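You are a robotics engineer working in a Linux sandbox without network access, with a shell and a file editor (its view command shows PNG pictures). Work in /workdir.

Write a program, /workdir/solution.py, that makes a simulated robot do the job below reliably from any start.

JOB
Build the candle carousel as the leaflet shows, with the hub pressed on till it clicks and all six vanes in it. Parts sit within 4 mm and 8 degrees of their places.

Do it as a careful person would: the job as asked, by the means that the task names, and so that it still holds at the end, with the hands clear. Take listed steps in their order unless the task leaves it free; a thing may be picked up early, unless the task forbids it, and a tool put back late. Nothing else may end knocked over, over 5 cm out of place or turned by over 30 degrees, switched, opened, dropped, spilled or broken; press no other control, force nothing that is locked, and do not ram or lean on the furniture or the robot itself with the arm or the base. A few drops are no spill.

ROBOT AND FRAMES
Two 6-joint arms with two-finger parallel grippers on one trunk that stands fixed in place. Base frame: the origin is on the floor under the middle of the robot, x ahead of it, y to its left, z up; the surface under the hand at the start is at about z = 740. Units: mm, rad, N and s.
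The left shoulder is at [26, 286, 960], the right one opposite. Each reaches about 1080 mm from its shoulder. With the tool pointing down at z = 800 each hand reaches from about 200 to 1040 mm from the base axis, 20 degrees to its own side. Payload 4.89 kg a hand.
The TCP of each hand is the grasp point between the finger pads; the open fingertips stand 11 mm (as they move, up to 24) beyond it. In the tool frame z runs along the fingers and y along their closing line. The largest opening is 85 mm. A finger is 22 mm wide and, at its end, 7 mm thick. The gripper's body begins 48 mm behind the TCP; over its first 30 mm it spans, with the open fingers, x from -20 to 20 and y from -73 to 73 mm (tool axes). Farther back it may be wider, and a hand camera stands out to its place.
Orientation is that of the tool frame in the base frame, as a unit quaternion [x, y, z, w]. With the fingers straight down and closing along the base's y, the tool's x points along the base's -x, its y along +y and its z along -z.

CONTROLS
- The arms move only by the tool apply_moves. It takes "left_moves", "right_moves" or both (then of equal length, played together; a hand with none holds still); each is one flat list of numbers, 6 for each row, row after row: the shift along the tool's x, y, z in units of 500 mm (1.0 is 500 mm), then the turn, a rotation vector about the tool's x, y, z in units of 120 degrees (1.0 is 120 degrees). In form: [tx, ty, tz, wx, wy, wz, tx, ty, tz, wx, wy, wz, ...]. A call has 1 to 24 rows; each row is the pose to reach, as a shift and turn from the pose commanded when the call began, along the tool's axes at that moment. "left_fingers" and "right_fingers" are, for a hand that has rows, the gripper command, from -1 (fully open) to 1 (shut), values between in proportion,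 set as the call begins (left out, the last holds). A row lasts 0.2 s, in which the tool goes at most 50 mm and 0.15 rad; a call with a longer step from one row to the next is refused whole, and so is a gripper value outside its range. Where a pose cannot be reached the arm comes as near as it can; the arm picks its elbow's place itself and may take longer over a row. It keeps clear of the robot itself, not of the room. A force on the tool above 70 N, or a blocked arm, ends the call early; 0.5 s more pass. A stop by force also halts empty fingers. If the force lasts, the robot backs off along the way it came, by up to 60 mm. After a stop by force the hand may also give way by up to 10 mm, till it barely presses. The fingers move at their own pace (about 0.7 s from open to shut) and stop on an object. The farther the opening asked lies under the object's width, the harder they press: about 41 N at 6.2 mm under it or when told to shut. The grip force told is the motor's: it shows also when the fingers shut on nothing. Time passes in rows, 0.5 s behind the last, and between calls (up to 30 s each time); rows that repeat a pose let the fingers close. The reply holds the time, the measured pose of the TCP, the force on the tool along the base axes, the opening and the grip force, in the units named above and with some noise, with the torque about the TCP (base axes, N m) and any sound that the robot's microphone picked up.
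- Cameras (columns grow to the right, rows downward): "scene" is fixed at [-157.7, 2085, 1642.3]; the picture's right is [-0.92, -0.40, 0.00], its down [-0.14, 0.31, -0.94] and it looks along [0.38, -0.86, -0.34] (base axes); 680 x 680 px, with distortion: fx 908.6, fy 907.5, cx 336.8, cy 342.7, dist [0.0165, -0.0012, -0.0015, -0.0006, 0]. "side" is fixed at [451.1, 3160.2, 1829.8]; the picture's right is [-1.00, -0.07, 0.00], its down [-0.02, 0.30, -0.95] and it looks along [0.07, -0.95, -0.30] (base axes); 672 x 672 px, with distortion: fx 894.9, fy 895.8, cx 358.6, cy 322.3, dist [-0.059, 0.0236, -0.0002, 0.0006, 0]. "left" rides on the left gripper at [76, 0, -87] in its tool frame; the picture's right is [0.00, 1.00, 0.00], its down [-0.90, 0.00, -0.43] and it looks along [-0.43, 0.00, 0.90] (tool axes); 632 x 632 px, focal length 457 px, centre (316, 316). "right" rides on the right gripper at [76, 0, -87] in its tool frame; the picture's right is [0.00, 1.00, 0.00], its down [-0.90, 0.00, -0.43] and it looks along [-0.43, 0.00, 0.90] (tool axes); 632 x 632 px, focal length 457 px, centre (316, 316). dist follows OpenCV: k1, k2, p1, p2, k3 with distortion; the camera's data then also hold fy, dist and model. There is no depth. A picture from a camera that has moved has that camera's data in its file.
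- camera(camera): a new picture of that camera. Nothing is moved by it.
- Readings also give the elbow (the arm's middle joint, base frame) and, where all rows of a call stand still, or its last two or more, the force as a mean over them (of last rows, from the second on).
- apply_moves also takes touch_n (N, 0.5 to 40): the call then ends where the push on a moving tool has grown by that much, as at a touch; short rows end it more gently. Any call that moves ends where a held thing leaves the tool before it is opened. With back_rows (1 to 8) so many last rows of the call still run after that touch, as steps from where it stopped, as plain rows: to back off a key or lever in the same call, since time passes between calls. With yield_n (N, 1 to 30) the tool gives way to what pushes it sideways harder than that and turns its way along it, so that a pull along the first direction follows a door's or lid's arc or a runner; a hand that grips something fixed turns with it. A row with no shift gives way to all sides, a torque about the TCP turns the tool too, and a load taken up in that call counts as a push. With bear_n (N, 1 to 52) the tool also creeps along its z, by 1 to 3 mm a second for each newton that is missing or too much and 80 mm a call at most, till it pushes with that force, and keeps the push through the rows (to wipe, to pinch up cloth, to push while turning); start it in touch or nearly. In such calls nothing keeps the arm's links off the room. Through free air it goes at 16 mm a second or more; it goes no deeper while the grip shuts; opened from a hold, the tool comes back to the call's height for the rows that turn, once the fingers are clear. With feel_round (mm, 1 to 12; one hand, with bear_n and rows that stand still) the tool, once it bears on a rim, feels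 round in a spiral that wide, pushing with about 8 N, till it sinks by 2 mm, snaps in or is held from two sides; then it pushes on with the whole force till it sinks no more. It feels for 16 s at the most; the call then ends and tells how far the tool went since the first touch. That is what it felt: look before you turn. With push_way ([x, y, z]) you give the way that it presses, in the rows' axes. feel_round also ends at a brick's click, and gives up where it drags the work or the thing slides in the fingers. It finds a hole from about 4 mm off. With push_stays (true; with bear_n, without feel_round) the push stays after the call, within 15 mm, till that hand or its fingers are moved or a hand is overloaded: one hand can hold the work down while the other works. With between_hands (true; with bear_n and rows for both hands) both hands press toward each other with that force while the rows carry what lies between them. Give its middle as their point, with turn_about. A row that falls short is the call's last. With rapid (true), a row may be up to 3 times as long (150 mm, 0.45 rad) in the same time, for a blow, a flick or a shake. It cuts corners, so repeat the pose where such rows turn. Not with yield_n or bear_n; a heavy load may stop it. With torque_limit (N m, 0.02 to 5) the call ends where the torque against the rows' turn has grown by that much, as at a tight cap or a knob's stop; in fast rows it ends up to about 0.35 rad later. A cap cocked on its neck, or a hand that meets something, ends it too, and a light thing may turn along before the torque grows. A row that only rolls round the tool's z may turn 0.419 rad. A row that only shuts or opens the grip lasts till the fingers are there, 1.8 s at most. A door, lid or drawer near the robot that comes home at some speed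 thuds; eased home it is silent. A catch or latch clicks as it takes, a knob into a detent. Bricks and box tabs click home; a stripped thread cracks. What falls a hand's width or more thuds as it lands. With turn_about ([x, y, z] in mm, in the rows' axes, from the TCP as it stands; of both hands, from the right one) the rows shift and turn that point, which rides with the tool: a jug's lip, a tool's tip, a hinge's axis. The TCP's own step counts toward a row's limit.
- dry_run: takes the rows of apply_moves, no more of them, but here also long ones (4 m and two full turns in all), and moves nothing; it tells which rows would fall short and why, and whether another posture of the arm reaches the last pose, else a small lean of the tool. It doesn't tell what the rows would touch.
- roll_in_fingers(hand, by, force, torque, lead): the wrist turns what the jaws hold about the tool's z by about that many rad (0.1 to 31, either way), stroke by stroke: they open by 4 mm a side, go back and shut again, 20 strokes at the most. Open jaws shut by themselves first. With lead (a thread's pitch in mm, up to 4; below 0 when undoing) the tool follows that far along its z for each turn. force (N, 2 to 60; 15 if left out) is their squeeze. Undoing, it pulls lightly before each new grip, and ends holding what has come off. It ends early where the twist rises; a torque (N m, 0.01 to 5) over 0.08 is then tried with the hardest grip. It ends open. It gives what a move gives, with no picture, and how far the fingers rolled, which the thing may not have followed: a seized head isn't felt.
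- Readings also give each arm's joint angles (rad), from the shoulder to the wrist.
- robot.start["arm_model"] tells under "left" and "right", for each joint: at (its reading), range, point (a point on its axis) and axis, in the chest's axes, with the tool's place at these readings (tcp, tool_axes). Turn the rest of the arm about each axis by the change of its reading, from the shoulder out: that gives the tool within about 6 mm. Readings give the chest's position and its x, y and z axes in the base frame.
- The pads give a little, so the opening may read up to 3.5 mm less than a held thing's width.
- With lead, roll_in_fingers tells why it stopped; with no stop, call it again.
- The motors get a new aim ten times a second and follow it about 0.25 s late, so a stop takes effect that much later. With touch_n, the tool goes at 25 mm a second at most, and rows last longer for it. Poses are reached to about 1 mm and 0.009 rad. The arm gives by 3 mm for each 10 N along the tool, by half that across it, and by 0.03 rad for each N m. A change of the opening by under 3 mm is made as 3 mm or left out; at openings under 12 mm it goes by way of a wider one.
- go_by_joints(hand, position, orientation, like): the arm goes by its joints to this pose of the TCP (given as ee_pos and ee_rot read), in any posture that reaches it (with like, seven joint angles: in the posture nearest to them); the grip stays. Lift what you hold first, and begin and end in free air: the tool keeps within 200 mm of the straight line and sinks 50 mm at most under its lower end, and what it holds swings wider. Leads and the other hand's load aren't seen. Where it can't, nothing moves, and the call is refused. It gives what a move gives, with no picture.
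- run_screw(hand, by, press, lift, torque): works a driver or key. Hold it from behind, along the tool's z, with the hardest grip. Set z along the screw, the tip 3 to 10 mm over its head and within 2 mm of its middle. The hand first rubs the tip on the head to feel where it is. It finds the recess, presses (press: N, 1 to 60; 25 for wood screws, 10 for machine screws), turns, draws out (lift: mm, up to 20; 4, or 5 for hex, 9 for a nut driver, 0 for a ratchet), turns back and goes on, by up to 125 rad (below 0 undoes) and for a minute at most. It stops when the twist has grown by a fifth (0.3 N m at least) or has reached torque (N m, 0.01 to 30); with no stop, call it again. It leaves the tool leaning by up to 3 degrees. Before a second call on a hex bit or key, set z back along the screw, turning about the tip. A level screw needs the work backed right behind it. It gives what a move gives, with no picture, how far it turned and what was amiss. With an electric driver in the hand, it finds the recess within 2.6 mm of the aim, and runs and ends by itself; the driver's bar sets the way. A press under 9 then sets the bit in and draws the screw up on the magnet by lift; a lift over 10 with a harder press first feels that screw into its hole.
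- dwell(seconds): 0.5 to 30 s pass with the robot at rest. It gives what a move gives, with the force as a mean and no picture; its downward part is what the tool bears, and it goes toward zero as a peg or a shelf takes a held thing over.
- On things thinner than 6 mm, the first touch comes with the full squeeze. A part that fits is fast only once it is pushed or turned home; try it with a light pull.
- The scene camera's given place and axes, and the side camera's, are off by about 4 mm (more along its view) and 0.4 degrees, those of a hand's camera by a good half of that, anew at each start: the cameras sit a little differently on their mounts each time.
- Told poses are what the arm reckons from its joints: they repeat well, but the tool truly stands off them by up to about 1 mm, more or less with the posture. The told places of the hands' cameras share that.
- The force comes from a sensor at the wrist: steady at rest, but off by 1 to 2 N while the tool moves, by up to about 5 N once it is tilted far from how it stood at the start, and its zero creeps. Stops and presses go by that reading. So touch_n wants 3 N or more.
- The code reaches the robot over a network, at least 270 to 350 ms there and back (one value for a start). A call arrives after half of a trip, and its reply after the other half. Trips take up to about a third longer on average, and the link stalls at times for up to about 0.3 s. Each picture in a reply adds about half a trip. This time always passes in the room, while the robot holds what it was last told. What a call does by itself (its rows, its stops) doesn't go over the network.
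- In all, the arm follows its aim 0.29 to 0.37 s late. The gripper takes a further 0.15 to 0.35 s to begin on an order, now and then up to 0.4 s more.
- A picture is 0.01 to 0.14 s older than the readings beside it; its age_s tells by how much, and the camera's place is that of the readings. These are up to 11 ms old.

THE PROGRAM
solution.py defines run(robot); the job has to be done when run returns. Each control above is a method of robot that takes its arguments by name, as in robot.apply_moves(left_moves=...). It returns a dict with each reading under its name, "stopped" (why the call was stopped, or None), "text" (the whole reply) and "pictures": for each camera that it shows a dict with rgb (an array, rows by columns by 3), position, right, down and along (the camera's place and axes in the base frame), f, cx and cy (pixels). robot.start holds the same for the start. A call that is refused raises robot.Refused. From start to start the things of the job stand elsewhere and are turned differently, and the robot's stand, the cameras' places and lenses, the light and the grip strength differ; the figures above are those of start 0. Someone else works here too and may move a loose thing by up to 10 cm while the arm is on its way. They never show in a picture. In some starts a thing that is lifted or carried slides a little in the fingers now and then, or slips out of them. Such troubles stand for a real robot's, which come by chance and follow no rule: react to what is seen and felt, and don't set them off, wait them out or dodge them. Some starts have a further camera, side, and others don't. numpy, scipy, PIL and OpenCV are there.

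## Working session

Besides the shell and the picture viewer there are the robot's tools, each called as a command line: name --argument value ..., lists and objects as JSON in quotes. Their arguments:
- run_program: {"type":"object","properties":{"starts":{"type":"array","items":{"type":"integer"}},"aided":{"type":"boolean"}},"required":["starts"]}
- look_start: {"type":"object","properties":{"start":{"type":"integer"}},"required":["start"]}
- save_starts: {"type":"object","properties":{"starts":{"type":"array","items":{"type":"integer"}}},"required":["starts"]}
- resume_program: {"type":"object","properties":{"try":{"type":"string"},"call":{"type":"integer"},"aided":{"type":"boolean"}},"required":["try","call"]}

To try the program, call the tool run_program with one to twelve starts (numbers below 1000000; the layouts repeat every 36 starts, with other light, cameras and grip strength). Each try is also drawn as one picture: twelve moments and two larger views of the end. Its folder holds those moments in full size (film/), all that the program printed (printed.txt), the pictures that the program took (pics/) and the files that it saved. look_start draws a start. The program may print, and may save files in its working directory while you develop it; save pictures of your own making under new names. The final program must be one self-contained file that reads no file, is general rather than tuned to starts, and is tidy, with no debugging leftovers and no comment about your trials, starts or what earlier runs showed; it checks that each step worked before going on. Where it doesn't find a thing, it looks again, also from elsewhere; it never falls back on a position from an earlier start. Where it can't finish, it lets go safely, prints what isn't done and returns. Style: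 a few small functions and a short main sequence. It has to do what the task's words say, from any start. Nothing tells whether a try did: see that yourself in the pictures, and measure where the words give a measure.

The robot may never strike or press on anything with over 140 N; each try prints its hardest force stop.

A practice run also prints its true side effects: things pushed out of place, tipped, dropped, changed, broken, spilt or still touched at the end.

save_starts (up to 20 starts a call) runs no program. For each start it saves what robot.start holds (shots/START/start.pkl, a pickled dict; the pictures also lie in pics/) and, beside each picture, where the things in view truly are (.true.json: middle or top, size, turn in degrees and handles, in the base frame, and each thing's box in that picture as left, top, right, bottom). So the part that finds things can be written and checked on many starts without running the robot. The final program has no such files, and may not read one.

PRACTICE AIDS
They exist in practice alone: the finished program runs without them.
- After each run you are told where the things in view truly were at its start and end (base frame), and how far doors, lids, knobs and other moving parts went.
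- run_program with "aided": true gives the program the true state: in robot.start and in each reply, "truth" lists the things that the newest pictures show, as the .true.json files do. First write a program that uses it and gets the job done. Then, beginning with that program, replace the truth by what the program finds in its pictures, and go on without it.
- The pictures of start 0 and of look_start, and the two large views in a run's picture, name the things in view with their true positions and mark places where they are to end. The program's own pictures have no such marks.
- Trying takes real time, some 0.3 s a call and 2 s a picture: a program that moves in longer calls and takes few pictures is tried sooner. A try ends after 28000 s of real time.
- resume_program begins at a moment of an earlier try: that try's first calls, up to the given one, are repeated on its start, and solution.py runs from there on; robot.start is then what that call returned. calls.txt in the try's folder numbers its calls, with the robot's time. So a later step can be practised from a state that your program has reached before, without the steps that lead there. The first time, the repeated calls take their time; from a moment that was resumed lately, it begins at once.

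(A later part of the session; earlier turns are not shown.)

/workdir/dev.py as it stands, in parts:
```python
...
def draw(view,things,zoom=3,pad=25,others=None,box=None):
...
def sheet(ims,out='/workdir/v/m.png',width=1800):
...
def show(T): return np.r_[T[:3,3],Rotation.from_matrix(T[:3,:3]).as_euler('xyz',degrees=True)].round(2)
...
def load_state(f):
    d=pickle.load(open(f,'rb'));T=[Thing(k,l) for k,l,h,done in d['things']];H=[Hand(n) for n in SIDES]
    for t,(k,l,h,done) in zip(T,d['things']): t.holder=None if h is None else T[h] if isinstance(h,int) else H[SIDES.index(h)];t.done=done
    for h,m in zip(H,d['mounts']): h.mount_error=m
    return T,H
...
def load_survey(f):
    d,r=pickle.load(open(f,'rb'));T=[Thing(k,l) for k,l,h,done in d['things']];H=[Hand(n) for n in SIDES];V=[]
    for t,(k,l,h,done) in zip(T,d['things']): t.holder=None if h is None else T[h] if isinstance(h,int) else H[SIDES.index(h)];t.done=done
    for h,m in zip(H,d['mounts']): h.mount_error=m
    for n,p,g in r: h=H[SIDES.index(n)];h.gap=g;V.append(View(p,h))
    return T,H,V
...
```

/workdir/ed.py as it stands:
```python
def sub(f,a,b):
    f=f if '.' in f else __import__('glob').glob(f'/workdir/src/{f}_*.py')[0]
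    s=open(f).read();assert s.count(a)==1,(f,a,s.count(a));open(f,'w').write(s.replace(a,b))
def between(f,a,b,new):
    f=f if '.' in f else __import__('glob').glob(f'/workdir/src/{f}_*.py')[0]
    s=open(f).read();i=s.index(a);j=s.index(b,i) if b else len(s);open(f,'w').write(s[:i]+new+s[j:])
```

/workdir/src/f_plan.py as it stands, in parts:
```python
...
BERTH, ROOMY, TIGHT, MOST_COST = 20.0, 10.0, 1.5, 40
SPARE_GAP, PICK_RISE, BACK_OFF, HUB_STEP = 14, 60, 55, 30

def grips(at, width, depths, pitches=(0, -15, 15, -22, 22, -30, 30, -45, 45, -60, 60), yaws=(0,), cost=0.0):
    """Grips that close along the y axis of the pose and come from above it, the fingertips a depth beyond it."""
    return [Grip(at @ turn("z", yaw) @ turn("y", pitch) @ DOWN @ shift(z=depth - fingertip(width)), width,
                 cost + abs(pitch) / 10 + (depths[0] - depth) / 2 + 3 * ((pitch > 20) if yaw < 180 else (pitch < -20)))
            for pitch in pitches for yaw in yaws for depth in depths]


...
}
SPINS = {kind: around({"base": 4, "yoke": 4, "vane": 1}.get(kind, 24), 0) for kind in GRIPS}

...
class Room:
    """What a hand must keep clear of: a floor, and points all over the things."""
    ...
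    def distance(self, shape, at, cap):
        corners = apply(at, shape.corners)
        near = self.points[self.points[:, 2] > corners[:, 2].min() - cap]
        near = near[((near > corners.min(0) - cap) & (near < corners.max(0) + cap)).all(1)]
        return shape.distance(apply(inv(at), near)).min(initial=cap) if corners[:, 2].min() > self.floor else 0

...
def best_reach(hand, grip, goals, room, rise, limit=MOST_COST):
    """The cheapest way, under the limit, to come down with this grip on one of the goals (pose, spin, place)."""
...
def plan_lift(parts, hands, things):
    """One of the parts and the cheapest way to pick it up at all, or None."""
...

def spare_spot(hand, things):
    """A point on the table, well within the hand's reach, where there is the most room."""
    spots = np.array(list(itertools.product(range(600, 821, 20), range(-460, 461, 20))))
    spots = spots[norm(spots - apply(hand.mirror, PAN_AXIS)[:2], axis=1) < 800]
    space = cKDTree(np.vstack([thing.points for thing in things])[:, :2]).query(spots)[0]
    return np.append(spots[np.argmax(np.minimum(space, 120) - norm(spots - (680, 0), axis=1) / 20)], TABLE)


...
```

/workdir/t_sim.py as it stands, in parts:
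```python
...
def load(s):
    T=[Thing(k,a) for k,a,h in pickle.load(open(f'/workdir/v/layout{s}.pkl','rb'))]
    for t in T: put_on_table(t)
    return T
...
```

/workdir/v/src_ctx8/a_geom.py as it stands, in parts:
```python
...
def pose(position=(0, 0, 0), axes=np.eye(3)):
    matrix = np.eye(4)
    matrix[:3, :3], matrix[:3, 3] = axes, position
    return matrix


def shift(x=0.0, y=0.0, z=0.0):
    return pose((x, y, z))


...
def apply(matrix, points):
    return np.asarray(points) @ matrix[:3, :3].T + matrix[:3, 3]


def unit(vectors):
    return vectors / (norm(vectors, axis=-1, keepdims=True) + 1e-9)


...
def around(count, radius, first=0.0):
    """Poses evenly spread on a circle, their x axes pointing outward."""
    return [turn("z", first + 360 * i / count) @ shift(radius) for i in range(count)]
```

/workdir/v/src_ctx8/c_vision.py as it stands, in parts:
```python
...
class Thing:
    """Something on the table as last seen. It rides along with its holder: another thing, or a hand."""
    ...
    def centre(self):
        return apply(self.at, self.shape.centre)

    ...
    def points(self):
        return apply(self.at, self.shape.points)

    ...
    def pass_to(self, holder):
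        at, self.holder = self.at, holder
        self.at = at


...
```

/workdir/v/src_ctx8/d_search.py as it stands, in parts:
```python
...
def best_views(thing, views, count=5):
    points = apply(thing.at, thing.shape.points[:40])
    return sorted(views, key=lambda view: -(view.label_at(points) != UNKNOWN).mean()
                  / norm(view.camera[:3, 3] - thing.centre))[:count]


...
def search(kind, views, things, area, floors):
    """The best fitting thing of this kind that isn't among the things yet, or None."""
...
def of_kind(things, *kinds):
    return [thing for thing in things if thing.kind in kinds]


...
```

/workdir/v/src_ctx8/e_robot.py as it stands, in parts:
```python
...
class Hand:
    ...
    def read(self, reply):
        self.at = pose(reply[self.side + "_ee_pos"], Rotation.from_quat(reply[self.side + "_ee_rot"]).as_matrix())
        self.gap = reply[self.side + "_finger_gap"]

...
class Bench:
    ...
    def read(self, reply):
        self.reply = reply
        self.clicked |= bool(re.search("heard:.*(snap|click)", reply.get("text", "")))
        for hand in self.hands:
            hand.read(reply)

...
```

run_program --starts '[118,128,129,130,131,132,133,134,135,136,137,138]'

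```text
start 118: the program ran to its end; ended at 928 s after 460 calls; force stops 0; side effects: none; picture: runs/022_start118/film.png
truly, at the start (base frame, mm): carousel base middle [885.0, 30.0, 762.0], turned 89.0 degrees; carousel turntable middle [621.0, -210.0, 820.0], turned 15.0 degrees; wooden tree middle [639.0, -13.0, 772.0], turned 176.0 degrees; wooden tree middle [733.0, -9.0, 772.0], turned 63.0 degrees; wooden snowman middle [812.0, -356.0, 772.0], turned -87.0 degrees; turned post middle [913.0, -124.0, 819.0], turned -92.0 degrees; red candle middle [857.0, -122.0, 780.0], turned -92.0 degrees; turned post middle [911.0, -179.0, 819.0], turned -92.0 degrees; red candle middle [855.0, -177.0, 780.0], turned -92.0 degrees; turned post middle [909.0, -234.0, 819.0], turned -92.0 degrees; red candle middle [853.0, -232.0, 780.0], turned -92.0 degrees; turned post middle [906.0, -289.0, 819.0], turned -92.0 degrees; red candle middle [850.0, -287.0, 780.0], turned -92.0 degrees; cross yoke middle [845.0, 281.0, 746.0], turned -53.0 degrees; fan vane middle [854.0, 518.0, 751.0], turned -35.0 degrees; fan vane middle [689.0, 343.0, 765.0], turned -4.0 degrees
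truly, at the end (base frame, mm): carousel base middle [853.0, 47.0, 762.0], turned 82.0 degrees; carousel turntable middle [853.0, 46.0, 843.0], turned -179.0 degrees; wooden tree middle [884.0, 29.0, 816.0], turned -78.0 degrees; wooden tree middle [823.0, 28.0, 816.0], turned 99.0 degrees; wooden snowman middle [852.0, 83.0, 817.0], turned 10.0 degrees; turned post middle [789.0, -2.0, 825.0], turned -85.0 degrees; red candle middle [774.0, 57.0, 804.0], turned -22.0 degrees; turned post middle [804.0, 110.0, 825.0], turned -83.0 degrees; red candle middle [843.0, -32.0, 804.0], turned -81.0 degrees; turned post middle [902.0, -17.0, 825.0], turned -68.0 degrees; red candle middle [864.0, 126.0, 804.0], turned -98.0 degrees; turned post middle [917.0, 95.0, 825.0], turned -69.0 degrees; red candle middle [933.0, 36.0, 804.0], turned -22.0 degrees; cross yoke middle [854.0, 47.0, 889.0], turned -143.0 degrees; fan vane middle [854.0, -23.0, 932.0], turned -89.0 degrees; fan vane middle [852.0, 116.0, 933.0], turned 91.0 degrees
The carousel is built.
done 20 real 3379

start 128: the program ran to its end; ended at 990 s after 481 calls; force stops 0; side effects: none; picture: runs/022_start128/film.png
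truly, at the start (base frame, mm): carousel base middle [845.0, -1.0, 762.0], turned -72.0 degrees; carousel turntable middle [565.0, -245.0, 819.0], turned 143.0 degrees; wooden tree middle [967.0, -456.0, 772.0], turned -73.0 degrees; wooden tree middle [669.0, -367.0, 772.0], turned -2.0 degrees; wooden snowman middle [891.0, -163.0, 772.0], turned 9.0 degrees; turned post middle [803.0, -212.0, 819.0], turned -93.0 degrees; red candle middle [747.0, -209.0, 780.0], turned -93.0 degrees; turned post middle [800.0, -267.0, 819.0], turned -93.0 degrees; red candle middle [744.0, -264.0, 780.0], turned -93.0 degrees; turned post middle [797.0, -322.0, 819.0], turned -93.0 degrees; red candle middle [741.0, -319.0, 780.0], turned -93.0 degrees; turned post middle [795.0, -377.0, 819.0], turned -93.0 degrees; red candle middle [739.0, -374.0, 780.0], turned -93.0 degrees; cross yoke middle [869.0, 289.0, 746.0], turned 97.0 degrees; fan vane middle [669.0, 395.0, 765.0], turned 0.0 degrees; fan vane middle [669.0, 349.0, 765.0], turned 0.0 degrees
truly, at the end (base frame, mm): carousel base middle [807.0, -18.0, 762.0], turned -71.0 degrees; carousel turntable middle [807.0, -18.0, 843.0], turned -171.0 degrees; wooden tree middle [840.0, -30.0, 816.0], turned 59.0 degrees; wooden tree middle [780.0, -40.0, 816.0], turned 42.0 degrees; wooden snowman middle [802.0, 18.0, 817.0], turned 95.0 degrees; turned post middle [772.0, -90.0, 825.0], turned -86.0 degrees; red candle middle [732.0, -45.0, 804.0], turned -24.0 degrees; turned post middle [735.0, 17.0, 825.0], turned -73.0 degrees; red candle middle [834.0, -93.0, 804.0], turned -55.0 degrees; turned post middle [879.0, -52.0, 825.0], turned -71.0 degrees; red candle middle [781.0, 58.0, 804.0], turned -88.0 degrees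; turned post middle [842.0, 55.0, 825.0], turned -72.0 degrees; red candle middle [883.0, 9.0, 804.0], turned -25.0 degrees; cross yoke middle [807.0, -18.0, 889.0], turned 64.0 degrees; fan vane middle [815.0, 51.0, 932.0], turned 84.0 degrees; fan vane middle [871.0, 9.0, 933.0], turned 23.0 degrees
The carousel is built.
done 20 real 3374

start 129: the program ran to its end; ended at 1094 s after 557 calls; force stops 0; side effects: none; picture: runs/022_start129/film.png
truly, at the start (base frame, mm): carousel base middle [758.0, -126.0, 762.0], turned -88.0 degrees; carousel turntable middle [533.0, -306.0, 820.0], turned -15.0 degrees; wooden tree middle [696.0, -550.0, 772.0], turned 82.0 degrees; wooden tree middle [881.0, -419.0, 772.0], turned -21.0 degrees; wooden snowman middle [837.0, -348.0, 772.0], turned -11.0 degrees; turned post middle [755.0, -298.0, 819.0], turned -93.0 degrees; red candle middle [699.0, -295.0, 780.0], turned -93.0 degrees; turned post middle [752.0, -353.0, 819.0], turned -93.0 degrees; red candle middle [696.0, -350.0, 780.0], turned -93.0 degrees; turned post middle [750.0, -408.0, 819.0], turned -93.0 degrees; red candle middle [694.0, -405.0, 780.0], turned -93.0 degrees; turned post middle [747.0, -463.0, 819.0], turned -93.0 degrees; red candle middle [691.0, -460.0, 780.0], turned -93.0 degrees; cross yoke middle [801.0, 114.0, 746.0], turned 84.0 degrees; fan vane middle [732.0, 294.0, 751.0], turned 66.0 degrees; fan vane middle [606.0, 442.0, 751.0], turned 85.0 degrees
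truly, at the end (base frame, mm): carousel base middle [758.0, -126.0, 762.0], turned -88.0 degrees; carousel turntable middle [759.0, -126.0, 843.0], turned 1.0 degrees; wooden tree middle [759.0, -161.0, 816.0], turned -137.0 degrees; wooden tree middle [728.0, -109.0, 816.0], turned 116.0 degrees; wooden snowman middle [790.0, -108.0, 817.0], turned -26.0 degrees; turned post middle [704.0, -184.0, 825.0], turned -75.0 degrees; red candle middle [679.0, -128.0, 804.0], turned -27.0 degrees; turned post middle [699.0, -71.0, 825.0], turned -74.0 degrees; red candle middle [761.0, -206.0, 804.0], turned -30.0 degrees; turned post middle [816.0, -180.0, 825.0], turned -89.0 degrees; red candle middle [756.0, -46.0, 804.0], turned -89.0 degrees; turned post middle [813.0, -67.0, 825.0], turned -57.0 degrees; red candle middle [838.0, -123.0, 804.0], turned -165.0 degrees; cross yoke middle [758.0, -126.0, 889.0], turned 47.0 degrees; fan vane middle [825.0, -107.0, 932.0], turned 16.0 degrees; fan vane middle [808.0, -174.0, 932.0], turned -44.0 degrees
Trying again: the tree slipped out of the fingers
Trying again: the tree has to be moved into the open first
/workdir/wrap.py:29: UserWarning: Gimbal lock detected. Setting third angle to zero since it is not possible to uniquely determine all angles.
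  if after: after(r,x,*a,**k)
Trying again: the tree has to be moved into the open first
The carousel is built.
done 20 real 3671

start 130: the program ran to its end; ended at 1270 s after 624 calls; force stops 0; side effects: none; picture: runs/022_start130/film.png
truly, at the start (base frame, mm): carousel base middle [743.0, 16.0, 762.0], turned -86.0 degrees; carousel turntable middle [545.0, -22.0, 827.0], turned -8.0 degrees; wooden tree middle [513.0, -288.0, 772.0], turned 87.0 degrees; wooden tree middle [623.0, -272.0, 772.0], turned -69.0 degrees; wooden snowman middle [499.0, -215.0, 772.0], turned -168.0 degrees; turned post middle [808.0, -152.0, 819.0], turned -77.0 degrees; red candle middle [753.0, -164.0, 780.0], turned -77.0 degrees; turned post middle [821.0, -205.0, 819.0], turned -77.0 degrees; red candle middle [766.0, -218.0, 780.0], turned -77.0 degrees; turned post middle [833.0, -259.0, 819.0], turned -77.0 degrees; red candle middle [779.0, -272.0, 780.0], turned -77.0 degrees; turned post middle [846.0, -312.0, 819.0], turned -77.0 degrees; red candle middle [791.0, -325.0, 780.0], turned -77.0 degrees; cross yoke middle [755.0, 291.0, 746.0], turned -27.0 degrees; fan vane middle [535.0, 532.0, 751.0], turned -146.0 degrees; fan vane middle [569.0, 399.0, 765.0], turned 0.0 degrees
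truly, at the end (base frame, mm): carousel base middle [743.0, 17.0, 762.0], turned -86.0 degrees; carousel turntable middle [743.0, 16.0, 843.0], turned -11.0 degrees; wooden tree middle [716.0, 40.0, 816.0], turned 104.0 degrees; wooden tree middle [736.0, -19.0, 816.0], turned -16.0 degrees; wooden snowman middle [777.0, 28.0, 816.0], turned -145.0 degrees; turned post middle [691.0, -44.0, 825.0], turned -72.0 degrees; red candle middle [663.0, 10.0, 804.0], turned 17.0 degrees; turned post middle [682.0, 69.0, 825.0], turned -41.0 degrees; red candle middle [749.0, -64.0, 804.0], turned 5.0 degrees; turned post middle [803.0, -36.0, 825.0], turned -57.0 degrees; red candle middle [736.0, 96.0, 804.0], turned -86.0 degrees; turned post middle [795.0, 77.0, 825.0], turned -55.0 degrees; cross yoke middle [743.0, 16.0, 889.0], turned -41.0 degrees; fan vane middle [680.0, 46.0, 932.0], turned 155.0 degrees; fan vane middle [686.0, -24.0, 932.0], turned -145.0 degrees; fan vane middle [806.0, -13.0, 932.0], turned -25.0 degrees
Trying again: the tree slipped out of the fingers
Trying again: the tree slipped out of the fingers
Trying again: the tree has to be moved into the open first
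/workdir/wrap.py:29: UserWarning: Gimbal lock detected. Setting third angle to zero since it is not possible to uniquely determine all angles.
  if after: after(r,x,*a,**k)
Trying again: the tree has to be moved into the open first
Trying again: the candle slipped out of the fingers
The carousel is built.
done 20 real 4258

start 131: the program ran to its end; ended at 841 s after 450 calls; force stops 0; side effects: none; picture: runs/022_start131/film.png
truly, at the start (base frame, mm): carousel base middle [800.0, -60.0, 762.0], turned -90.0 degrees; carousel turntable middle [607.0, -148.0, 827.0], turned -66.0 degrees; wooden tree middle [716.0, -513.0, 772.0], turned -120.0 degrees; wooden tree middle [957.0, -126.0, 772.0], turned -131.0 degrees; wooden snowman middle [588.0, -272.0, 772.0], turned 36.0 degrees; turned post middle [854.0, -308.0, 819.0], turned -92.0 degrees; red candle middle [798.0, -306.0, 780.0], turned -92.0 degrees; turned post middle [852.0, -363.0, 819.0], turned -92.0 degrees; red candle middle [796.0, -361.0, 780.0], turned -92.0 degrees; turned post middle [851.0, -418.0, 819.0], turned -92.0 degrees; red candle middle [795.0, -416.0, 780.0], turned -92.0 degrees; turned post middle [849.0, -473.0, 819.0], turned -92.0 degrees; red candle middle [793.0, -471.0, 780.0], turned -92.0 degrees; cross yoke middle [853.0, 182.0, 746.0], turned -31.0 degrees; fan vane middle [665.0, 460.0, 751.0], turned 44.0 degrees; fan vane middle [669.0, 299.0, 765.0], turned 0.0 degrees
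truly, at the end (base frame, mm): carousel base middle [800.0, -60.0, 762.0], turned -90.0 degrees; carousel turntable middle [800.0, -60.0, 843.0], turned -60.0 degrees; wooden tree middle [770.0, -78.0, 816.0], turned -91.0 degrees; wooden tree middle [800.0, -25.0, 816.0], turned 140.0 degrees; wooden snowman middle [832.0, -77.0, 816.0], turned 22.0 degrees; turned post middle [743.0, -117.0, 825.0], turned -76.0 degrees; red candle middle [720.0, -60.0, 804.0], turned -29.0 degrees; turned post middle [743.0, -4.0, 825.0], turned -77.0 degrees; red candle middle [800.0, -140.0, 804.0], turned -75.0 degrees; turned post middle [857.0, -116.0, 825.0], turned -61.0 degrees; red candle middle [800.0, 20.0, 804.0], turned -150.0 degrees; turned post middle [857.0, -3.0, 825.0], turned -60.0 degrees; red candle middle [880.0, -60.0, 804.0], turned -31.0 degrees; cross yoke middle [800.0, -60.0, 889.0], turned -45.0 degrees; fan vane middle [800.0, -129.0, 933.0], turned -90.0 degrees; fan vane middle [860.0, -25.0, 932.0], turned 30.0 degrees
Trying again: the vane slipped out of the fingers
The carousel is built.
done 20 real 2962

start 132: the program ran to its end; ended at 1027 s after 518 calls; force stops 0; side effects: none; picture: runs/022_start132/film.png
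truly, at the start (base frame, mm): carousel base middle [694.0, 60.0, 762.0], turned -97.0 degrees; carousel turntable middle [547.0, -282.0, 827.0], turned -155.0 degrees; wooden tree middle [426.0, -83.0, 772.0], turned 4.0 degrees; wooden tree middle [540.0, 32.0, 772.0], turned -12.0 degrees; wooden snowman middle [732.0, -398.0, 772.0], turned 175.0 degrees; turned post middle [736.0, -109.0, 819.0], turned -81.0 degrees; red candle middle [680.0, -118.0, 780.0], turned -81.0 degrees; turned post middle [744.0, -164.0, 819.0], turned -81.0 degrees; red candle middle [689.0, -172.0, 780.0], turned -81.0 degrees; turned post middle [753.0, -218.0, 819.0], turned -81.0 degrees; red candle middle [698.0, -227.0, 780.0], turned -81.0 degrees; turned post middle [762.0, -272.0, 819.0], turned -81.0 degrees; red candle middle [707.0, -281.0, 780.0], turned -81.0 degrees; cross yoke middle [685.0, 330.0, 746.0], turned -44.0 degrees; fan vane middle [519.0, 495.0, 765.0], turned 0.0 degrees; fan vane middle [553.0, 582.0, 751.0], turned -179.0 degrees
truly, at the end (base frame, mm): carousel base middle [694.0, 60.0, 762.0], turned -97.0 degrees; carousel turntable middle [694.0, 60.0, 843.0], turned -127.0 degrees; wooden tree middle [689.0, 25.0, 816.0], turned 47.0 degrees; wooden tree middle [666.0, 82.0, 816.0], turned -20.0 degrees; wooden snowman middle [728.0, 73.0, 817.0], turned -174.0 degrees; turned post middle [630.0, 11.0, 825.0], turned -68.0 degrees; red candle middle [614.0, 70.0, 804.0], turned -67.0 degrees; turned post middle [644.0, 124.0, 825.0], turned -53.0 degrees; red candle middle [684.0, -19.0, 804.0], turned -22.0 degrees; turned post middle [743.0, -3.0, 825.0], turned -69.0 degrees; red candle middle [704.0, 140.0, 804.0], turned -97.0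 degrees; turned post middle [757.0, 109.0, 825.0], turned -52.0 degrees; red candle middle [773.0, 51.0, 804.0], turned -171.0 degrees; cross yoke middle [694.0, 60.0, 889.0], turned -142.0 degrees; fan vane middle [683.0, 128.0, 932.0], turned 99.0 degrees; fan vane middle [748.0, 104.0, 933.0], turned 39.0 degrees
Trying again: the vane slipped out of the fingers
Trying again: the vane slipped out of the fingers
The carousel is built.
done 20 real 3454

start 133: the program ran to its end; ended at 1202 s after 577 calls; force stops 0; side effects: none; picture: runs/022_start133/film.png
truly, at the start (base frame, mm): carousel base middle [633.0, -84.0, 762.0], turned 112.0 degrees; carousel turntable middle [561.0, -313.0, 820.0], turned 30.0 degrees; wooden tree middle [788.0, -311.0, 772.0], turned 141.0 degrees; wooden tree middle [614.0, -525.0, 772.0], turned 9.0 degrees; wooden snowman middle [486.0, -453.0, 772.0], turned 102.0 degrees; turned post middle [728.0, -261.0, 819.0], turned -91.0 degrees; red candle middle [672.0, -260.0, 780.0], turned -91.0 degrees; turned post middle [727.0, -316.0, 819.0], turned -91.0 degrees; red candle middle [671.0, -315.0, 780.0], turned -91.0 degrees; turned post middle [726.0, -371.0, 819.0], turned -91.0 degrees; red candle middle [670.0, -370.0, 780.0], turned -91.0 degrees; turned post middle [725.0, -426.0, 819.0], turned -91.0 degrees; red candle middle [669.0, -425.0, 780.0], turned -91.0 degrees; cross yoke middle [711.0, 268.0, 746.0], turned 179.0 degrees; fan vane middle [498.0, 325.0, 765.0], turned 8.0 degrees; fan vane middle [569.0, 457.0, 751.0], turned 49.0 degrees
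truly, at the end (base frame, mm): carousel base middle [633.0, -84.0, 762.0], turned 112.0 degrees; carousel turntable middle [633.0, -84.0, 843.0], turned 52.0 degrees; wooden tree middle [661.0, -106.0, 816.0], turned 175.0 degrees; wooden tree middle [600.0, -97.0, 816.0], turned 48.0 degrees; wooden snowman middle [639.0, -48.0, 817.0], turned -161.0 degrees; turned post middle [601.0, -157.0, 825.0], turned -85.0 degrees; red candle middle [559.0, -113.0, 804.0], turned -24.0 degrees; turned post middle [560.0, -52.0, 825.0], turned -70.0 degrees; red candle middle [662.0, -158.0, 804.0], turned -38.0 degrees; red candle middle [604.0, -9.0, 804.0], turned -99.0 degrees; turned post middle [664.0, -10.0, 825.0], turned -54.0 degrees; red candle middle [707.0, -55.0, 804.0], turned -144.0 degrees; cross yoke middle [633.0, -84.0, 889.0], turned 157.0 degrees; fan vane middle [652.0, -17.0, 932.0], turned 74.0 degrees; fan vane middle [700.0, -67.0, 932.0], turned 14.0 degrees; fan vane middle [642.0, 47.0, 752.0], turned 33.0 degrees
Trying again: the vane slipped out of the fingers
Trying again: no way was found to fetch a vane
Trying again: no way was found to fetch a vane
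Trying again: no way was found to fetch a vane
Trying again: no way was found to fetch a vane
Trying again: no way was found to fetch a vane
Trying again: no way was found to fetch a vane
Trying again: no way was found to fetch a vane
Trying again: no way was found to fetch a vane
Trying again: no way was found to fetch a vane
Not in place: vane
done 19 real 4064

start 134: the program ran to its end; ended at 971 s after 532 calls; force stops 0; side effects: none; picture: runs/022_start134/film.png
truly, at the start (base frame, mm): carousel base middle [772.0, 12.0, 762.0], turned -83.0 degrees; carousel turntable middle [569.0, 22.0, 827.0], turned 97.0 degrees; wooden tree middle [527.0, -105.0, 772.0], turned -47.0 degrees; wooden tree middle [662.0, -267.0, 772.0], turned -30.0 degrees; wooden snowman middle [544.0, -282.0, 772.0], turned 171.0 degrees; turned post middle [831.0, -181.0, 819.0], turned -82.0 degrees; red candle middle [775.0, -189.0, 780.0], turned -82.0 degrees; turned post middle [838.0, -236.0, 819.0], turned -82.0 degrees; red candle middle [782.0, -243.0, 780.0], turned -82.0 degrees; turned post middle [845.0, -290.0, 819.0], turned -82.0 degrees; red candle middle [790.0, -298.0, 780.0], turned -82.0 degrees; turned post middle [852.0, -345.0, 819.0], turned -82.0 degrees; red candle middle [797.0, -352.0, 780.0], turned -82.0 degrees; cross yoke middle [819.0, 274.0, 746.0], turned -57.0 degrees; fan vane middle [658.0, 540.0, 751.0], turned -133.0 degrees; fan vane middle [628.0, 453.0, 765.0], turned 10.0 degrees
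truly, at the end (base frame, mm): carousel base middle [771.0, 12.0, 762.0], turned -82.0 degrees; carousel turntable middle [772.0, 12.0, 843.0], turned 97.0 degrees; wooden tree middle [758.0, -21.0, 816.0], turned 4.0 degrees; wooden tree middle [750.0, 40.0, 816.0], turned -21.0 degrees; wooden snowman middle [808.0, 16.0, 817.0], turned -156.0 degrees; turned post middle [723.0, -52.0, 825.0], turned -83.0 degrees; red candle middle [692.0, 2.0, 804.0], turned -23.0 degrees; turned post middle [708.0, 60.0, 825.0], turned -69.0 degrees; red candle middle [782.0, -68.0, 804.0], turned -23.0 degrees; turned post middle [835.0, -36.0, 825.0], turned -55.0 degrees; red candle middle [761.0, 91.0, 804.0], turned -140.0 degrees; turned post middle [820.0, 76.0, 825.0], turned -52.0 degrees; cross yoke middle [771.0, 12.0, 889.0], turned -128.0 degrees; fan vane middle [745.0, 76.0, 932.0], turned 113.0 degrees; fan vane middle [799.0, -52.0, 932.0], turned -67.0 degrees; fan vane middle [841.0, 3.0, 932.0], turned -7.0 degrees
Trying again: the tree slipped out of the fingers
Trying again: the vane slipped out of the fingers
The carousel is built.
done 20 real 3362

start 135: the program ran to its end; ended at 1222 s after 565 calls; force stops 0; side effects: none; picture: runs/022_start135/film.png
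truly, at the start (base frame, mm): carousel base middle [655.0, -16.0, 762.0], turned -92.0 degrees; carousel turntable middle [539.0, -155.0, 820.0], turned 92.0 degrees; wooden tree middle [753.0, -152.0, 772.0], turned 87.0 degrees; wooden tree middle [890.0, -214.0, 772.0], turned -140.0 degrees; wooden snowman middle [491.0, -444.0, 772.0], turned -62.0 degrees; turned post middle [708.0, -228.0, 819.0], turned -95.0 degrees; red candle middle [653.0, -223.0, 780.0], turned -95.0 degrees; turned post middle [704.0, -283.0, 819.0], turned -95.0 degrees; red candle middle [648.0, -278.0, 780.0], turned -95.0 degrees; turned post middle [699.0, -337.0, 819.0], turned -95.0 degrees; red candle middle [643.0, -333.0, 780.0], turned -95.0 degrees; turned post middle [694.0, -392.0, 819.0], turned -95.0 degrees; red candle middle [639.0, -387.0, 780.0], turned -95.0 degrees; cross yoke middle [686.0, 236.0, 746.0], turned -48.0 degrees; fan vane middle [700.0, 508.0, 751.0], turned 21.0 degrees; fan vane middle [532.0, 346.0, 765.0], turned 0.0 degrees
truly, at the end (base frame, mm): carousel base middle [655.0, -16.0, 762.0], turned -92.0 degrees; carousel turntable middle [655.0, -16.0, 843.0], turned 44.0 degrees; wooden tree middle [679.0, -42.0, 816.0], turned -126.0 degrees; wooden tree middle [621.0, -24.0, 816.0], turned -138.0 degrees; wooden snowman middle [665.0, 18.0, 817.0], turned 46.0 degrees; turned post middle [597.0, -71.0, 825.0], turned -79.0 degrees; red candle middle [575.0, -13.0, 804.0], turned -77.0 degrees; turned post middle [600.0, 42.0, 825.0], turned -77.0 degrees; red candle middle [652.0, -96.0, 804.0], turned -76.0 degrees; turned post middle [709.0, -75.0, 826.0], turned -77.0 degrees; red candle middle [658.0, 64.0, 804.0], turned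 -137.0 degrees; turned post middle [713.0, 38.0, 825.0], turned -63.0 degrees; red candle middle [734.0, -19.0, 804.0], turned -106.0 degrees; cross yoke middle [655.0, -16.0, 889.0], turned -47.0 degrees; fan vane middle [722.0, -35.0, 932.0], turned -16.0 degrees; fan vane middle [603.0, 77.0, 772.0], turned 118.0 degrees
Trying again: the vane slipped out of the fingers
Trying again: no way was found to fetch a vane
Trying again: no way was found to fetch a vane
Trying again: no way was found to fetch a vane
Trying again: no way was found to fetch a vane
Trying again: no way was found to fetch a vane
Trying again: no way was found to fetch a vane
Trying again: no way was found to fetch a vane
Trying again: no way was found to fetch a vane
Not in place: vane
done 19 real 4165

start 136: the program ran to its end; ended at 925 s after 462 calls; force stops 0; side effects: none; picture: runs/022_start136/film.png
truly, at the start (base frame, mm): carousel base middle [772.0, 37.0, 762.0], turned -97.0 degrees; carousel turntable middle [530.0, 10.0, 827.0], turned -169.0 degrees; wooden tree middle [590.0, -401.0, 772.0], turned 98.0 degrees; wooden tree middle [496.0, -273.0, 772.0], turned 107.0 degrees; wooden snowman middle [882.0, -236.0, 772.0], turned 29.0 degrees; turned post middle [740.0, -152.0, 819.0], turned -103.0 degrees; red candle middle [686.0, -140.0, 780.0], turned -103.0 degrees; turned post middle [728.0, -206.0, 819.0], turned -103.0 degrees; red candle middle [674.0, -193.0, 780.0], turned -103.0 degrees; turned post middle [716.0, -259.0, 819.0], turned -103.0 degrees; red candle middle [662.0, -247.0, 780.0], turned -103.0 degrees; turned post middle [704.0, -313.0, 819.0], turned -103.0 degrees; red candle middle [650.0, -301.0, 780.0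], turned -103.0 degrees; cross yoke middle [748.0, 323.0, 746.0], turned -45.0 degrees; fan vane middle [739.0, 536.0, 751.0], turned 54.0 degrees; fan vane middle [605.0, 454.0, 765.0], turned 1.0 degrees
truly, at the end (base frame, mm): carousel base middle [772.0, 37.0, 762.0], turned -97.0 degrees; carousel turntable middle [773.0, 37.0, 843.0], turned -157.0 degrees; wooden tree middle [758.0, 70.0, 816.0], turned 61.0 degrees; wooden tree middle [752.0, 9.0, 816.0], turned 134.0 degrees; wooden snowman middle [809.0, 34.0, 817.0], turned 31.0 degrees; turned post middle [709.0, -12.0, 825.0], turned -101.0 degrees; red candle middle [693.0, 47.0, 804.0], turned -68.0 degrees; turned post middle [723.0, 100.0, 825.0], turned -83.0 degrees; red candle middle [762.0, -43.0, 804.0], turned -52.0 degrees; turned post middle [821.0, -27.0, 825.0], turned -84.0 degrees; red candle middle [783.0, 116.0, 804.0], turned -142.0 degrees; turned post middle [836.0, 86.0, 825.0], turned -84.0 degrees; red candle middle [852.0, 26.0, 804.0], turned 8.0 degrees; cross yoke middle [772.0, 37.0, 889.0], turned -143.0 degrees; fan vane middle [728.0, 91.0, 933.0], turned 130.0 degrees; fan vane middle [704.0, 25.0, 932.0], turned -170.0 degrees
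The carousel is built.
done 20 real 3346

start 137: the program ran to its end; ended at 898 s after 473 calls; force stops 0; side effects: none; picture: runs/022_start137/film.png
truly, at the start (base frame, mm): carousel base middle [758.0, -72.0, 762.0], turned 177.0 degrees; carousel turntable middle [527.0, -308.0, 835.0], turned -87.0 degrees; wooden tree middle [585.0, -133.0, 772.0], turned -154.0 degrees; wooden tree middle [766.0, -517.0, 772.0], turned 20.0 degrees; wooden snowman middle [601.0, -420.0, 772.0], turned 3.0 degrees; turned post middle [800.0, -260.0, 819.0], turned -114.0 degrees; red candle middle [748.0, -237.0, 780.0], turned -114.0 degrees; turned post middle [778.0, -310.0, 819.0], turned -114.0 degrees; red candle middle [726.0, -288.0, 780.0], turned -114.0 degrees; turned post middle [756.0, -360.0, 819.0], turned -114.0 degrees; red candle middle [704.0, -338.0, 780.0], turned -114.0 degrees; turned post middle [733.0, -411.0, 819.0], turned -114.0 degrees; red candle middle [682.0, -388.0, 780.0], turned -114.0 degrees; cross yoke middle [743.0, 194.0, 746.0], turned -55.0 degrees; fan vane middle [610.0, 314.0, 765.0], turned -6.0 degrees; fan vane middle [552.0, 450.0, 751.0], turned 147.0 degrees
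truly, at the end (base frame, mm): carousel base middle [758.0, -72.0, 762.0], turned 177.0 degrees; carousel turntable middle [758.0, -72.0, 843.0], turned -78.0 degrees; wooden tree middle [782.0, -98.0, 816.0], turned -49.0 degrees; wooden tree middle [724.0, -79.0, 816.0], turned 50.0 degrees; wooden snowman middle [770.0, -37.0, 817.0], turned 111.0 degrees; turned post middle [699.0, -125.0, 825.0], turned -110.0 degrees; red candle middle [679.0, -68.0, 804.0], turned -33.0 degrees; turned post middle [704.0, -13.0, 825.0], turned -106.0 degrees; red candle middle [754.0, -152.0, 804.0], turned -108.0 degrees; turned post middle [811.0, -131.0, 825.0], turned -94.0 degrees; red candle middle [762.0, 7.0, 804.0], turned -153.0 degrees; turned post middle [817.0, -19.0, 825.0], turned -95.0 degrees; red candle middle [838.0, -77.0, 804.0], turned -108.0 degrees; cross yoke middle [758.0, -72.0, 889.0], turned -138.0 degrees; fan vane middle [689.0, -68.0, 932.0], turned 177.0 degrees; fan vane middle [727.0, -10.0, 932.0], turned 117.0 degrees
Trying again: the hub slipped out of the fingers
The carousel is built.
done 20 real 3309

start 138: the program ran to its end; ended at 1082 s after 495 calls; force stops 0; side effects: none; picture: runs/022_start138/film.png
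truly, at the start (base frame, mm): carousel base middle [778.0, -67.0, 762.0], turned -90.0 degrees; carousel turntable middle [601.0, -263.0, 820.0], turned 50.0 degrees; wooden tree middle [718.0, -468.0, 772.0], turned 111.0 degrees; wooden tree middle [741.0, -402.0, 772.0], turned -62.0 degrees; wooden snowman middle [979.0, -391.0, 772.0], turned -31.0 degrees; turned post middle [871.0, -252.0, 819.0], turned -85.0 degrees; red candle middle [815.0, -256.0, 780.0], turned -85.0 degrees; turned post middle [876.0, -306.0, 819.0], turned -85.0 degrees; red candle middle [820.0, -311.0, 780.0], turned -85.0 degrees; turned post middle [881.0, -361.0, 819.0], turned -85.0 degrees; red candle middle [825.0, -366.0, 780.0], turned -85.0 degrees; turned post middle [885.0, -416.0, 819.0], turned -85.0 degrees; red candle middle [830.0, -421.0, 780.0], turned -85.0 degrees; cross yoke middle [845.0, 180.0, 746.0], turned -45.0 degrees; fan vane middle [663.0, 381.0, 764.0], turned 130.0 degrees; fan vane middle [798.0, 411.0, 751.0], turned 125.0 degrees
truly, at the end (base frame, mm): carousel base middle [778.0, -67.0, 762.0], turned -90.0 degrees; carousel turntable middle [777.0, -66.0, 843.0], turned 111.0 degrees; wooden tree middle [772.0, -102.0, 816.0], turned -167.0 degrees; wooden tree middle [750.0, -44.0, 816.0], turned -71.0 degrees; wooden snowman middle [811.0, -53.0, 817.0], turned 101.0 degrees; turned post middle [721.0, -123.0, 825.0], turned -77.0 degrees; red candle middle [698.0, -67.0, 804.0], turned -31.0 degrees; turned post middle [722.0, -10.0, 825.0], turned -61.0 degrees; red candle middle [777.0, -147.0, 804.0], turned -30.0 degrees; turned post middle [834.0, -123.0, 825.0], turned -61.0 degrees; red candle middle [778.0, 13.0, 804.0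], turned -136.0 degrees; turned post middle [835.0, -11.0, 825.0], turned -61.0 degrees; red candle middle [858.0, -67.0, 804.0], turned -105.0 degrees; cross yoke middle [778.0, -66.0, 889.0], turned -45.0 degrees; fan vane middle [842.0, -42.0, 932.0], turned 21.0 degrees; fan vane middle [831.0, -111.0, 932.0], turned -39.0 degrees
Trying again: the vane has to be moved into the open first
The carousel is built.
done 20 real 3823
```

```bash
cd /workdir; python3 - <<'E'
import glob,re
for f in sorted(glob.glob('runs/01[4-9]_*/log.txt')+glob.glob('runs/02*/log.txt')):
    L=open(f).read().split('\n')
    for i,l in enumerate(L):
        if 'slipped out' in l or 'does not show in the fingers' in l:
            if any('TEST DROP' in x for x in L[i-4:i]): continue
            j=max(k for k in range(i) if re.search(r"fingers': 1.0",L[k]))
            t=lambda s:int(re.search(r'(\d+)s\]',s).group(1))
            mv=[x for x in L[j:i] if ' mv ' in x]
            print(f[5:17],l.split('TROUBLE the ')[1][:14],'dt',t(l)-t(L[j]),'|',' ; '.join(re.search(r'mv (\w+ \d+)',x).group(1)+' z'+re.search(r'\(\S+ \S+ (\S+)\) F',x).group(1)+' g'+re.search(r'gap (\S+)',x).group(1)+(' row'+re.search(r'row (\d+)',x).group(1) if 'row' in x else '') for x in mv)[-170:])
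E
```

```text
016_start20/ snowman does n dt 14 | r 1 z805.0 g18.3 ; r 4 z864.7 g18.3 ; r 24 z1132.5 g18.3 ; r 7 z879.1 g18.3 ; r 1 z861.8 g18.3
016_start20/ snowman does n dt 14 | r 1 z805.0 g18.3 ; r 4 z864.7 g18.3 ; r 24 z1132.5 g18.3 ; r 7 z879.1 g18.3 ; r 1 z861.8 g18.3
018_start42/ yoke slipped o dt 6 | r 1 z765.3 g24.0 ; r 3 z825.9 g24.0 ; r 14 z950.3 g0.0 row5
018_start44/ yoke slipped o dt 3 | l 1 z765.1 g24.1 ; l 3 z825.0 g0.0 row3
019_start55/ vane does not  dt 2 | r 1 z767.4 g7.9 ; r 3 z826.9 g7.9
019_start55/ vane does not  dt 2 | r 1 z767.4 g7.9 ; r 3 z826.9 g7.9
019_start55/ vane slipped o dt 9 | r 1 z767.4 g7.9 ; r 3 z826.9 g7.9 ; r 11 z832.9 g0.0 row1
019_start58/ tree slipped o dt 6 | r 1 z789.4 g24.0 ; r 3 z848.9 g24.0 ; r 20 z999.5 g0.0 row6
020_start62/ hub slipped ou dt 7 | l 1 z761.3 g57.5 ; l 3 z821.0 g57.5 ; l 17 z885.4 g0.0 row6
020_start62/ vane slipped o dt 3 | l 1 z766.2 g26.9 ; l 3 z825.2 g0.0 row3
020_start91/ turntable does dt 2 | r 1 z889.7 g12.0 ; r 3 z950.0 g11.2
020_start91/ turntable does dt 2 | r 1 z889.7 g12.0 ; r 3 z950.0 g11.2
020_start91/ turntable slip dt 8 | r 1 z889.7 g12.0 ; r 3 z950.0 g11.2 ; r 7 z954.6 g0.0 row1
020_start91/ tree slipped o dt 4 | r 1 z789.3 g24.4 ; r 3 z849.5 g0.0 row3
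021_start100 tree slipped o dt 9 | r 1 z768.6 g21.9 ; r 3 z827.5 g20.7 ; r 24 z1038.4 g0.0 row16
021_start101 turntable slip dt 3 | r 1 z899.1 g12.1 ; r 3 z958.6 g0.0 row3
021_start101 yoke slipped o dt 6 | l 1 z765.3 g24.2 ; l 4 z825.5 g24.2 ; l 19 z974.8 g0.0 row5
021_start102 tree slipped o dt 64 | 2 ; r 5 z832.0 g25.2 row4 ; r 3 z856.9 g25.2 ; r 13 z857.7 g25.2 ; r 1 z840.7 g25.2 ; r 1 z835.1 g25.2 ; r 5 z833.3 g25.2 row4 ; r 3 z857.4 g25.2 ; r 18 z1020.0 g0.0 row8
021_start102 tree slipped o dt 18 | r 1 z774.7 g26.9 ; r 4 z834.7 g26.9 ; r 24 z972.6 g26.9 ; r 21 z931.9 g0.0 row18
021_start108 yoke slipped o dt 3 | l 1 z764.6 g24.1 ; l 3 z824.4 g0.0 row3
022_start130 tree slipped o dt 4 | r 1 z788.5 g24.9 ; r 4 z847.1 g0.0 row4
022_start132 vane slipped o dt 3 | l 1 z768.1 g26.7 ; l 3 z827.9 g0.0 row3
022_start134 tree slipped o dt 4 | l 1 z789.3 g24.8 ; l 3 z848.6 g0.0 row3
022_start137 hub slipped ou dt 8 | l 1 z761.9 g57.6 ; l 3 z820.6 g57.6 ; l 18 z989.8 g0.0 row13
```

```bash
cd /workdir && export OMP_NUM_THREADS=1 && cat > t_tmp2.py <<'E'
from dev import *
import warnings;warnings.simplefilter('ignore')
ims=[]
for r in ('022_start133','022_start135'):
    fs=sorted(glob.glob(f'runs/{r}/survey*.pkl'),key=lambda f:int(f.split('survey')[1][:-4]));print(fs[-2:])
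    T,H,V=load_survey(fs[-1]);t,=[x for x in of_kind(T,'vane') if not x.done];b,=of_kind(T,'base');print(show(t.at),show(b.at),t.points[:,2].min(),[(o.kind,round(o.distance(t.points).min())) for o in T if o is not t and o.distance(t.points).min()<40])
    for v in best_views(t,V,12)[:3]: ims.append(draw(v,[t],450,pad=70,others=T))
    print(sorted(int(f.split('state')[1][:-4]) for f in glob.glob(f'runs/{r}/state*.pkl'))[-12:])
sheet(ims,width=1400)
E
python3 t_tmp2.py
```

```text
['runs/022_start133/survey556.pkl', 'runs/022_start133/survey575.pkl']
[600.62  20.92 753.32 160.49  -0.07  33.16] [633.6  -83.55 740.53  -0.06  -0.04  21.62] 740.0104153694889 [('base', 2), ('candle', 17), ('post', 27), ('post', 35)]
[350, 375, 406, 423, 442, 461, 480, 499, 518, 537, 556, 575]
['runs/022_start135/survey544.pkl', 'runs/022_start135/survey563.pkl']
[621.01  40.45 799.38 144.37  31.33 117.78] [654.52 -15.96 739.82   0.14   0.2   -2.02] 740.0365203215074 [('base', 1), ('turntable', 2), ('candle', 21), ('candle', 29), ('post', 34), ('post', 1), ('snowman', 14), ('tree', 30), ('tray', 38)]
[324, 353, 384, 402, 430, 449, 468, 487, 506, 525, 544, 563]
```

View /workdir/v/m.png

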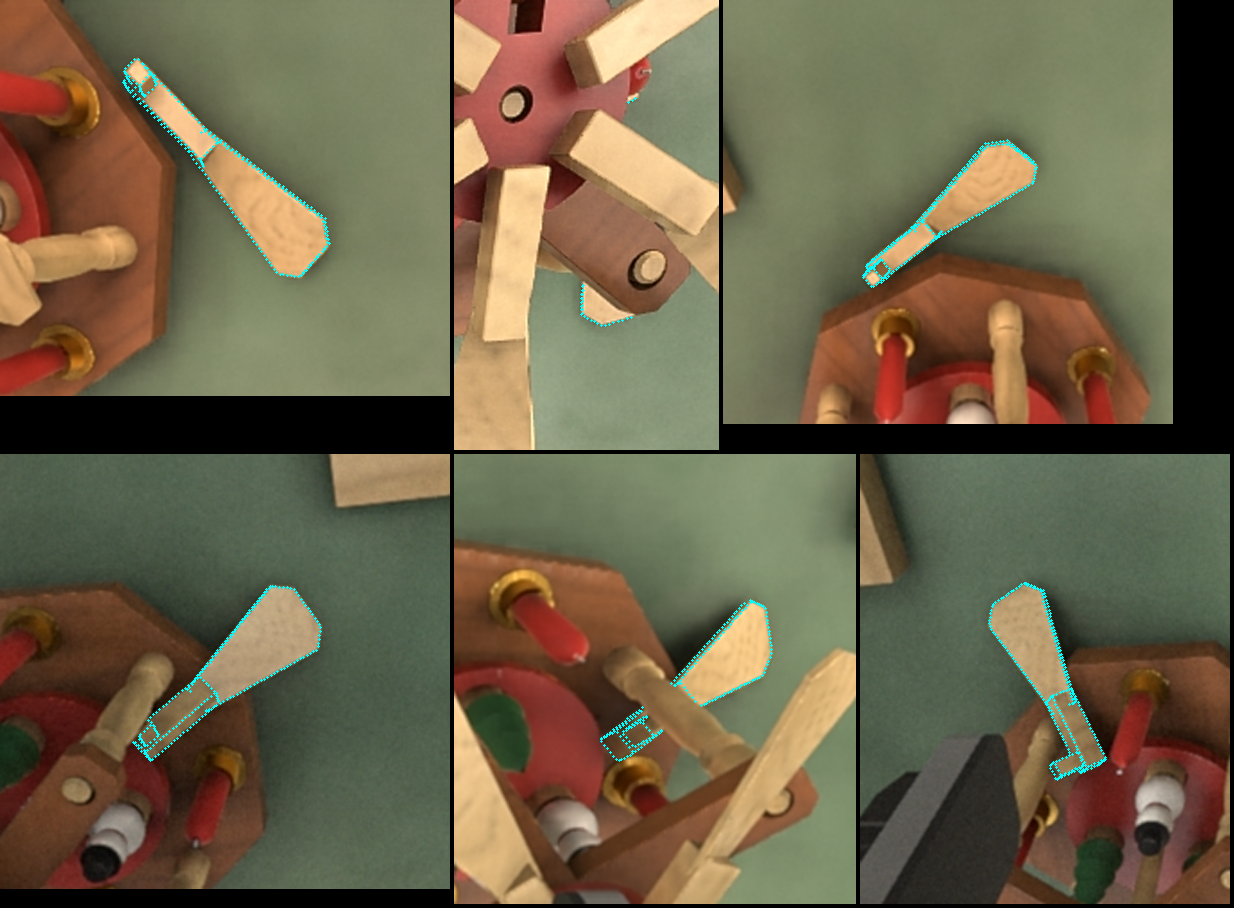

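```bash
cd /workdir && export OMP_NUM_THREADS=1 OPENBLAS_NUM_THREADS=1 && python3 - <<'E'
from ed import *
sub('f','''def spare_spot(hand, things):''','''def plan_slide(parts, hands, things):
    """For parts that no grip gets at: one of them, a way to set the fingertips on it, and a shift into the open; or None.

    A round part would roll from under the fingertips, so they go down behind it.
    """
    found = []
    for part, way in itertools.product(parts, (pose(at[:3, 3]) for at in around(12, SLIDE))):
        others, moved = [thing for thing in things if thing is not part], Thing(part.kind, way @ part.at)
        room, points, ahead = Room(others, -np.inf), part.points, unit(way[:3, 3])
        gaps = [room.distance(part.shape, pose(ahead * step) @ part.at, BERTH) for step in range(0, SLIDE + 1, 10)]
        if min(gaps) < min(gaps[0], 0) - 2 or moved.centre[0] < 500 or not plan_lift([moved], hands, others + [moved]):
            continue
        if KINDS[part.kind].rests is LYING:
            spots = [(part.centre - ahead * (((part.centre - points) @ ahead).max() + 16)) * [1, 1, 0] + (TABLE + 3) * UP]
        else:
            spots = [max(points[norm((points - spot)[:, :2], axis=1) < 8], key=lambda point: point[2])
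                     for spot in apply(part.at, [(x, 0, 6) for x in (20, 45, 80)])]
        for hand, grip, spot in itertools.product(hands, POKES, spots):
            start = best_reach(hand, grip, [(pose(spot), spin, None) for spin in around(12, 0)], Room(others), PICK_RISE)
            if start and best_reach(hand, grip, [(way @ pose(spot), start.spin, None)], Room(others), PICK_RISE):
                found.append((start.cost + grip.cost - gaps[-1] / 4, part, start, pose(spot), way))
    return min(found, key=lambda each: each[0])[1:] if found else None


def spare_spot(hand, things):''')
sub('f','''SPINS = {''','''POKES = [grip for pitch in (0, -25, 25, -45, 45) for grip in grips(shift(z=11 * np.sin(np.radians(abs(pitch)))), 0, [0], [pitch])]
SPINS = {''')
sub('f','SPARE_GAP, PICK_RISE, BACK_OFF, HUB_STEP = 14, 60, 55, 30','SPARE_GAP, PICK_RISE, BACK_OFF, HUB_STEP, SLIDE = 14, 60, 55, 30, 80')
E
cat > t_tmp2.py <<'E'
from dev import *
import warnings,sys;warnings.simplefilter('ignore')
def cases():
    for f in ('runs/022_start133/state575.pkl','runs/022_start135/state563.pkl','runs/021_start100/state127.pkl'):
        T,H=load_state(f);yield f,T,H,[x for x in of_kind(T,'tree' if '100' in f else 'vane') if not x.done and abs(x.at[2,2])<.95 or (x.kind=='vane' and not x.done)]
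    for n in sys.argv[1:]:
        f,i,start=pickle.load(open(f'v/drop_{n}.pkl','rb'));T,H=load_state(f);t=T[i];t.pass_to(None);t.at=start;yield n,T,H,[t]
for f,T,H,P in cases():
    t0=time.process_time();r=plan_slide(P,H,T);b,=of_kind(T,'base')
    print(f,len(P),f'{time.process_time()-t0:.0f}s',show(P[0].at).round(),b.centre.round(),end=' ')
    if r: p,s,at,way=r;print(s.hand.side,round(s.cost,1),'spot',apply(inv(p.at),at[:3,3]).round(),'toolz',(s.spin@s.grip.tool)[:3,2].round(2),'way',way[:2,3].round(),flush=True)
    else: print('NONE',flush=True)
E
timeout 560 python3 t_tmp2.py vane0 vane1 vane4 tree22 candle3 candle15 post15
```

```text
runs/022_start133/state575.pkl 1 17s [601.  22. 754. 162.   0.  33.] [633. -83. 762.] left 1.0 spot [83. -5.  1.] toolz [ 0.37 -0.21 -0.91] way [69. 40.]
runs/022_start135/state563.pkl 1 12s [621.  40. 800. 145.  31. 118.] [655. -16. 762.] left 1.9 spot [72. -1.  4.] toolz [ 0.21 -0.37 -0.91] way [40. 69.]
runs/021_start100/state127.pkl 1 8s [ 945.  -34.  758. -175.   78. -132.] [772.  37. 762.] NONE
vane0 1 7s [512. -64. 746. -81.  -5.  84.] [630. -48. 762.] left 0.1 spot [23. -6. 12.] toolz [ 0. -0. -1.] way [ 0. 80.]
vane1 1 8s [582. 133. 753. -44.   8.  50.] [700.  25. 762.] right 0.1 spot [38. -5. 12.] toolz [ 0.  0. -1.] way [69. 40.]
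vane4 1 17s [ 733.  203.  758.    0.    7. -160.] [763.  99. 762.] left 1.3 spot [76.  5. 11.] toolz [ 0.37 -0.21 -0.91] way [40. 69.]
tree22 1 18s [ 716. -255.  754.  105.   90.    0.] [630. -50. 762.] right 10.9 spot [ 11. -13. -16.] toolz [-0.71  0.   -0.71] way [ -0. -80.]
candle3 1 21s [ 716. -145.  747. -169.   90.    0.] [619. -17. 762.] left 4.0 spot [ 4.  9. 84.] toolz [ 0. -0. -1.] way [80.  0.]
candle15 1 11s [ 704. -120.  747. -155.   90.    0.] [700.  25. 762.] NONE
post15 1 4s [ 648. -120.  749.   -4.   90.    0.] [700.  25. 762.] NONE
```

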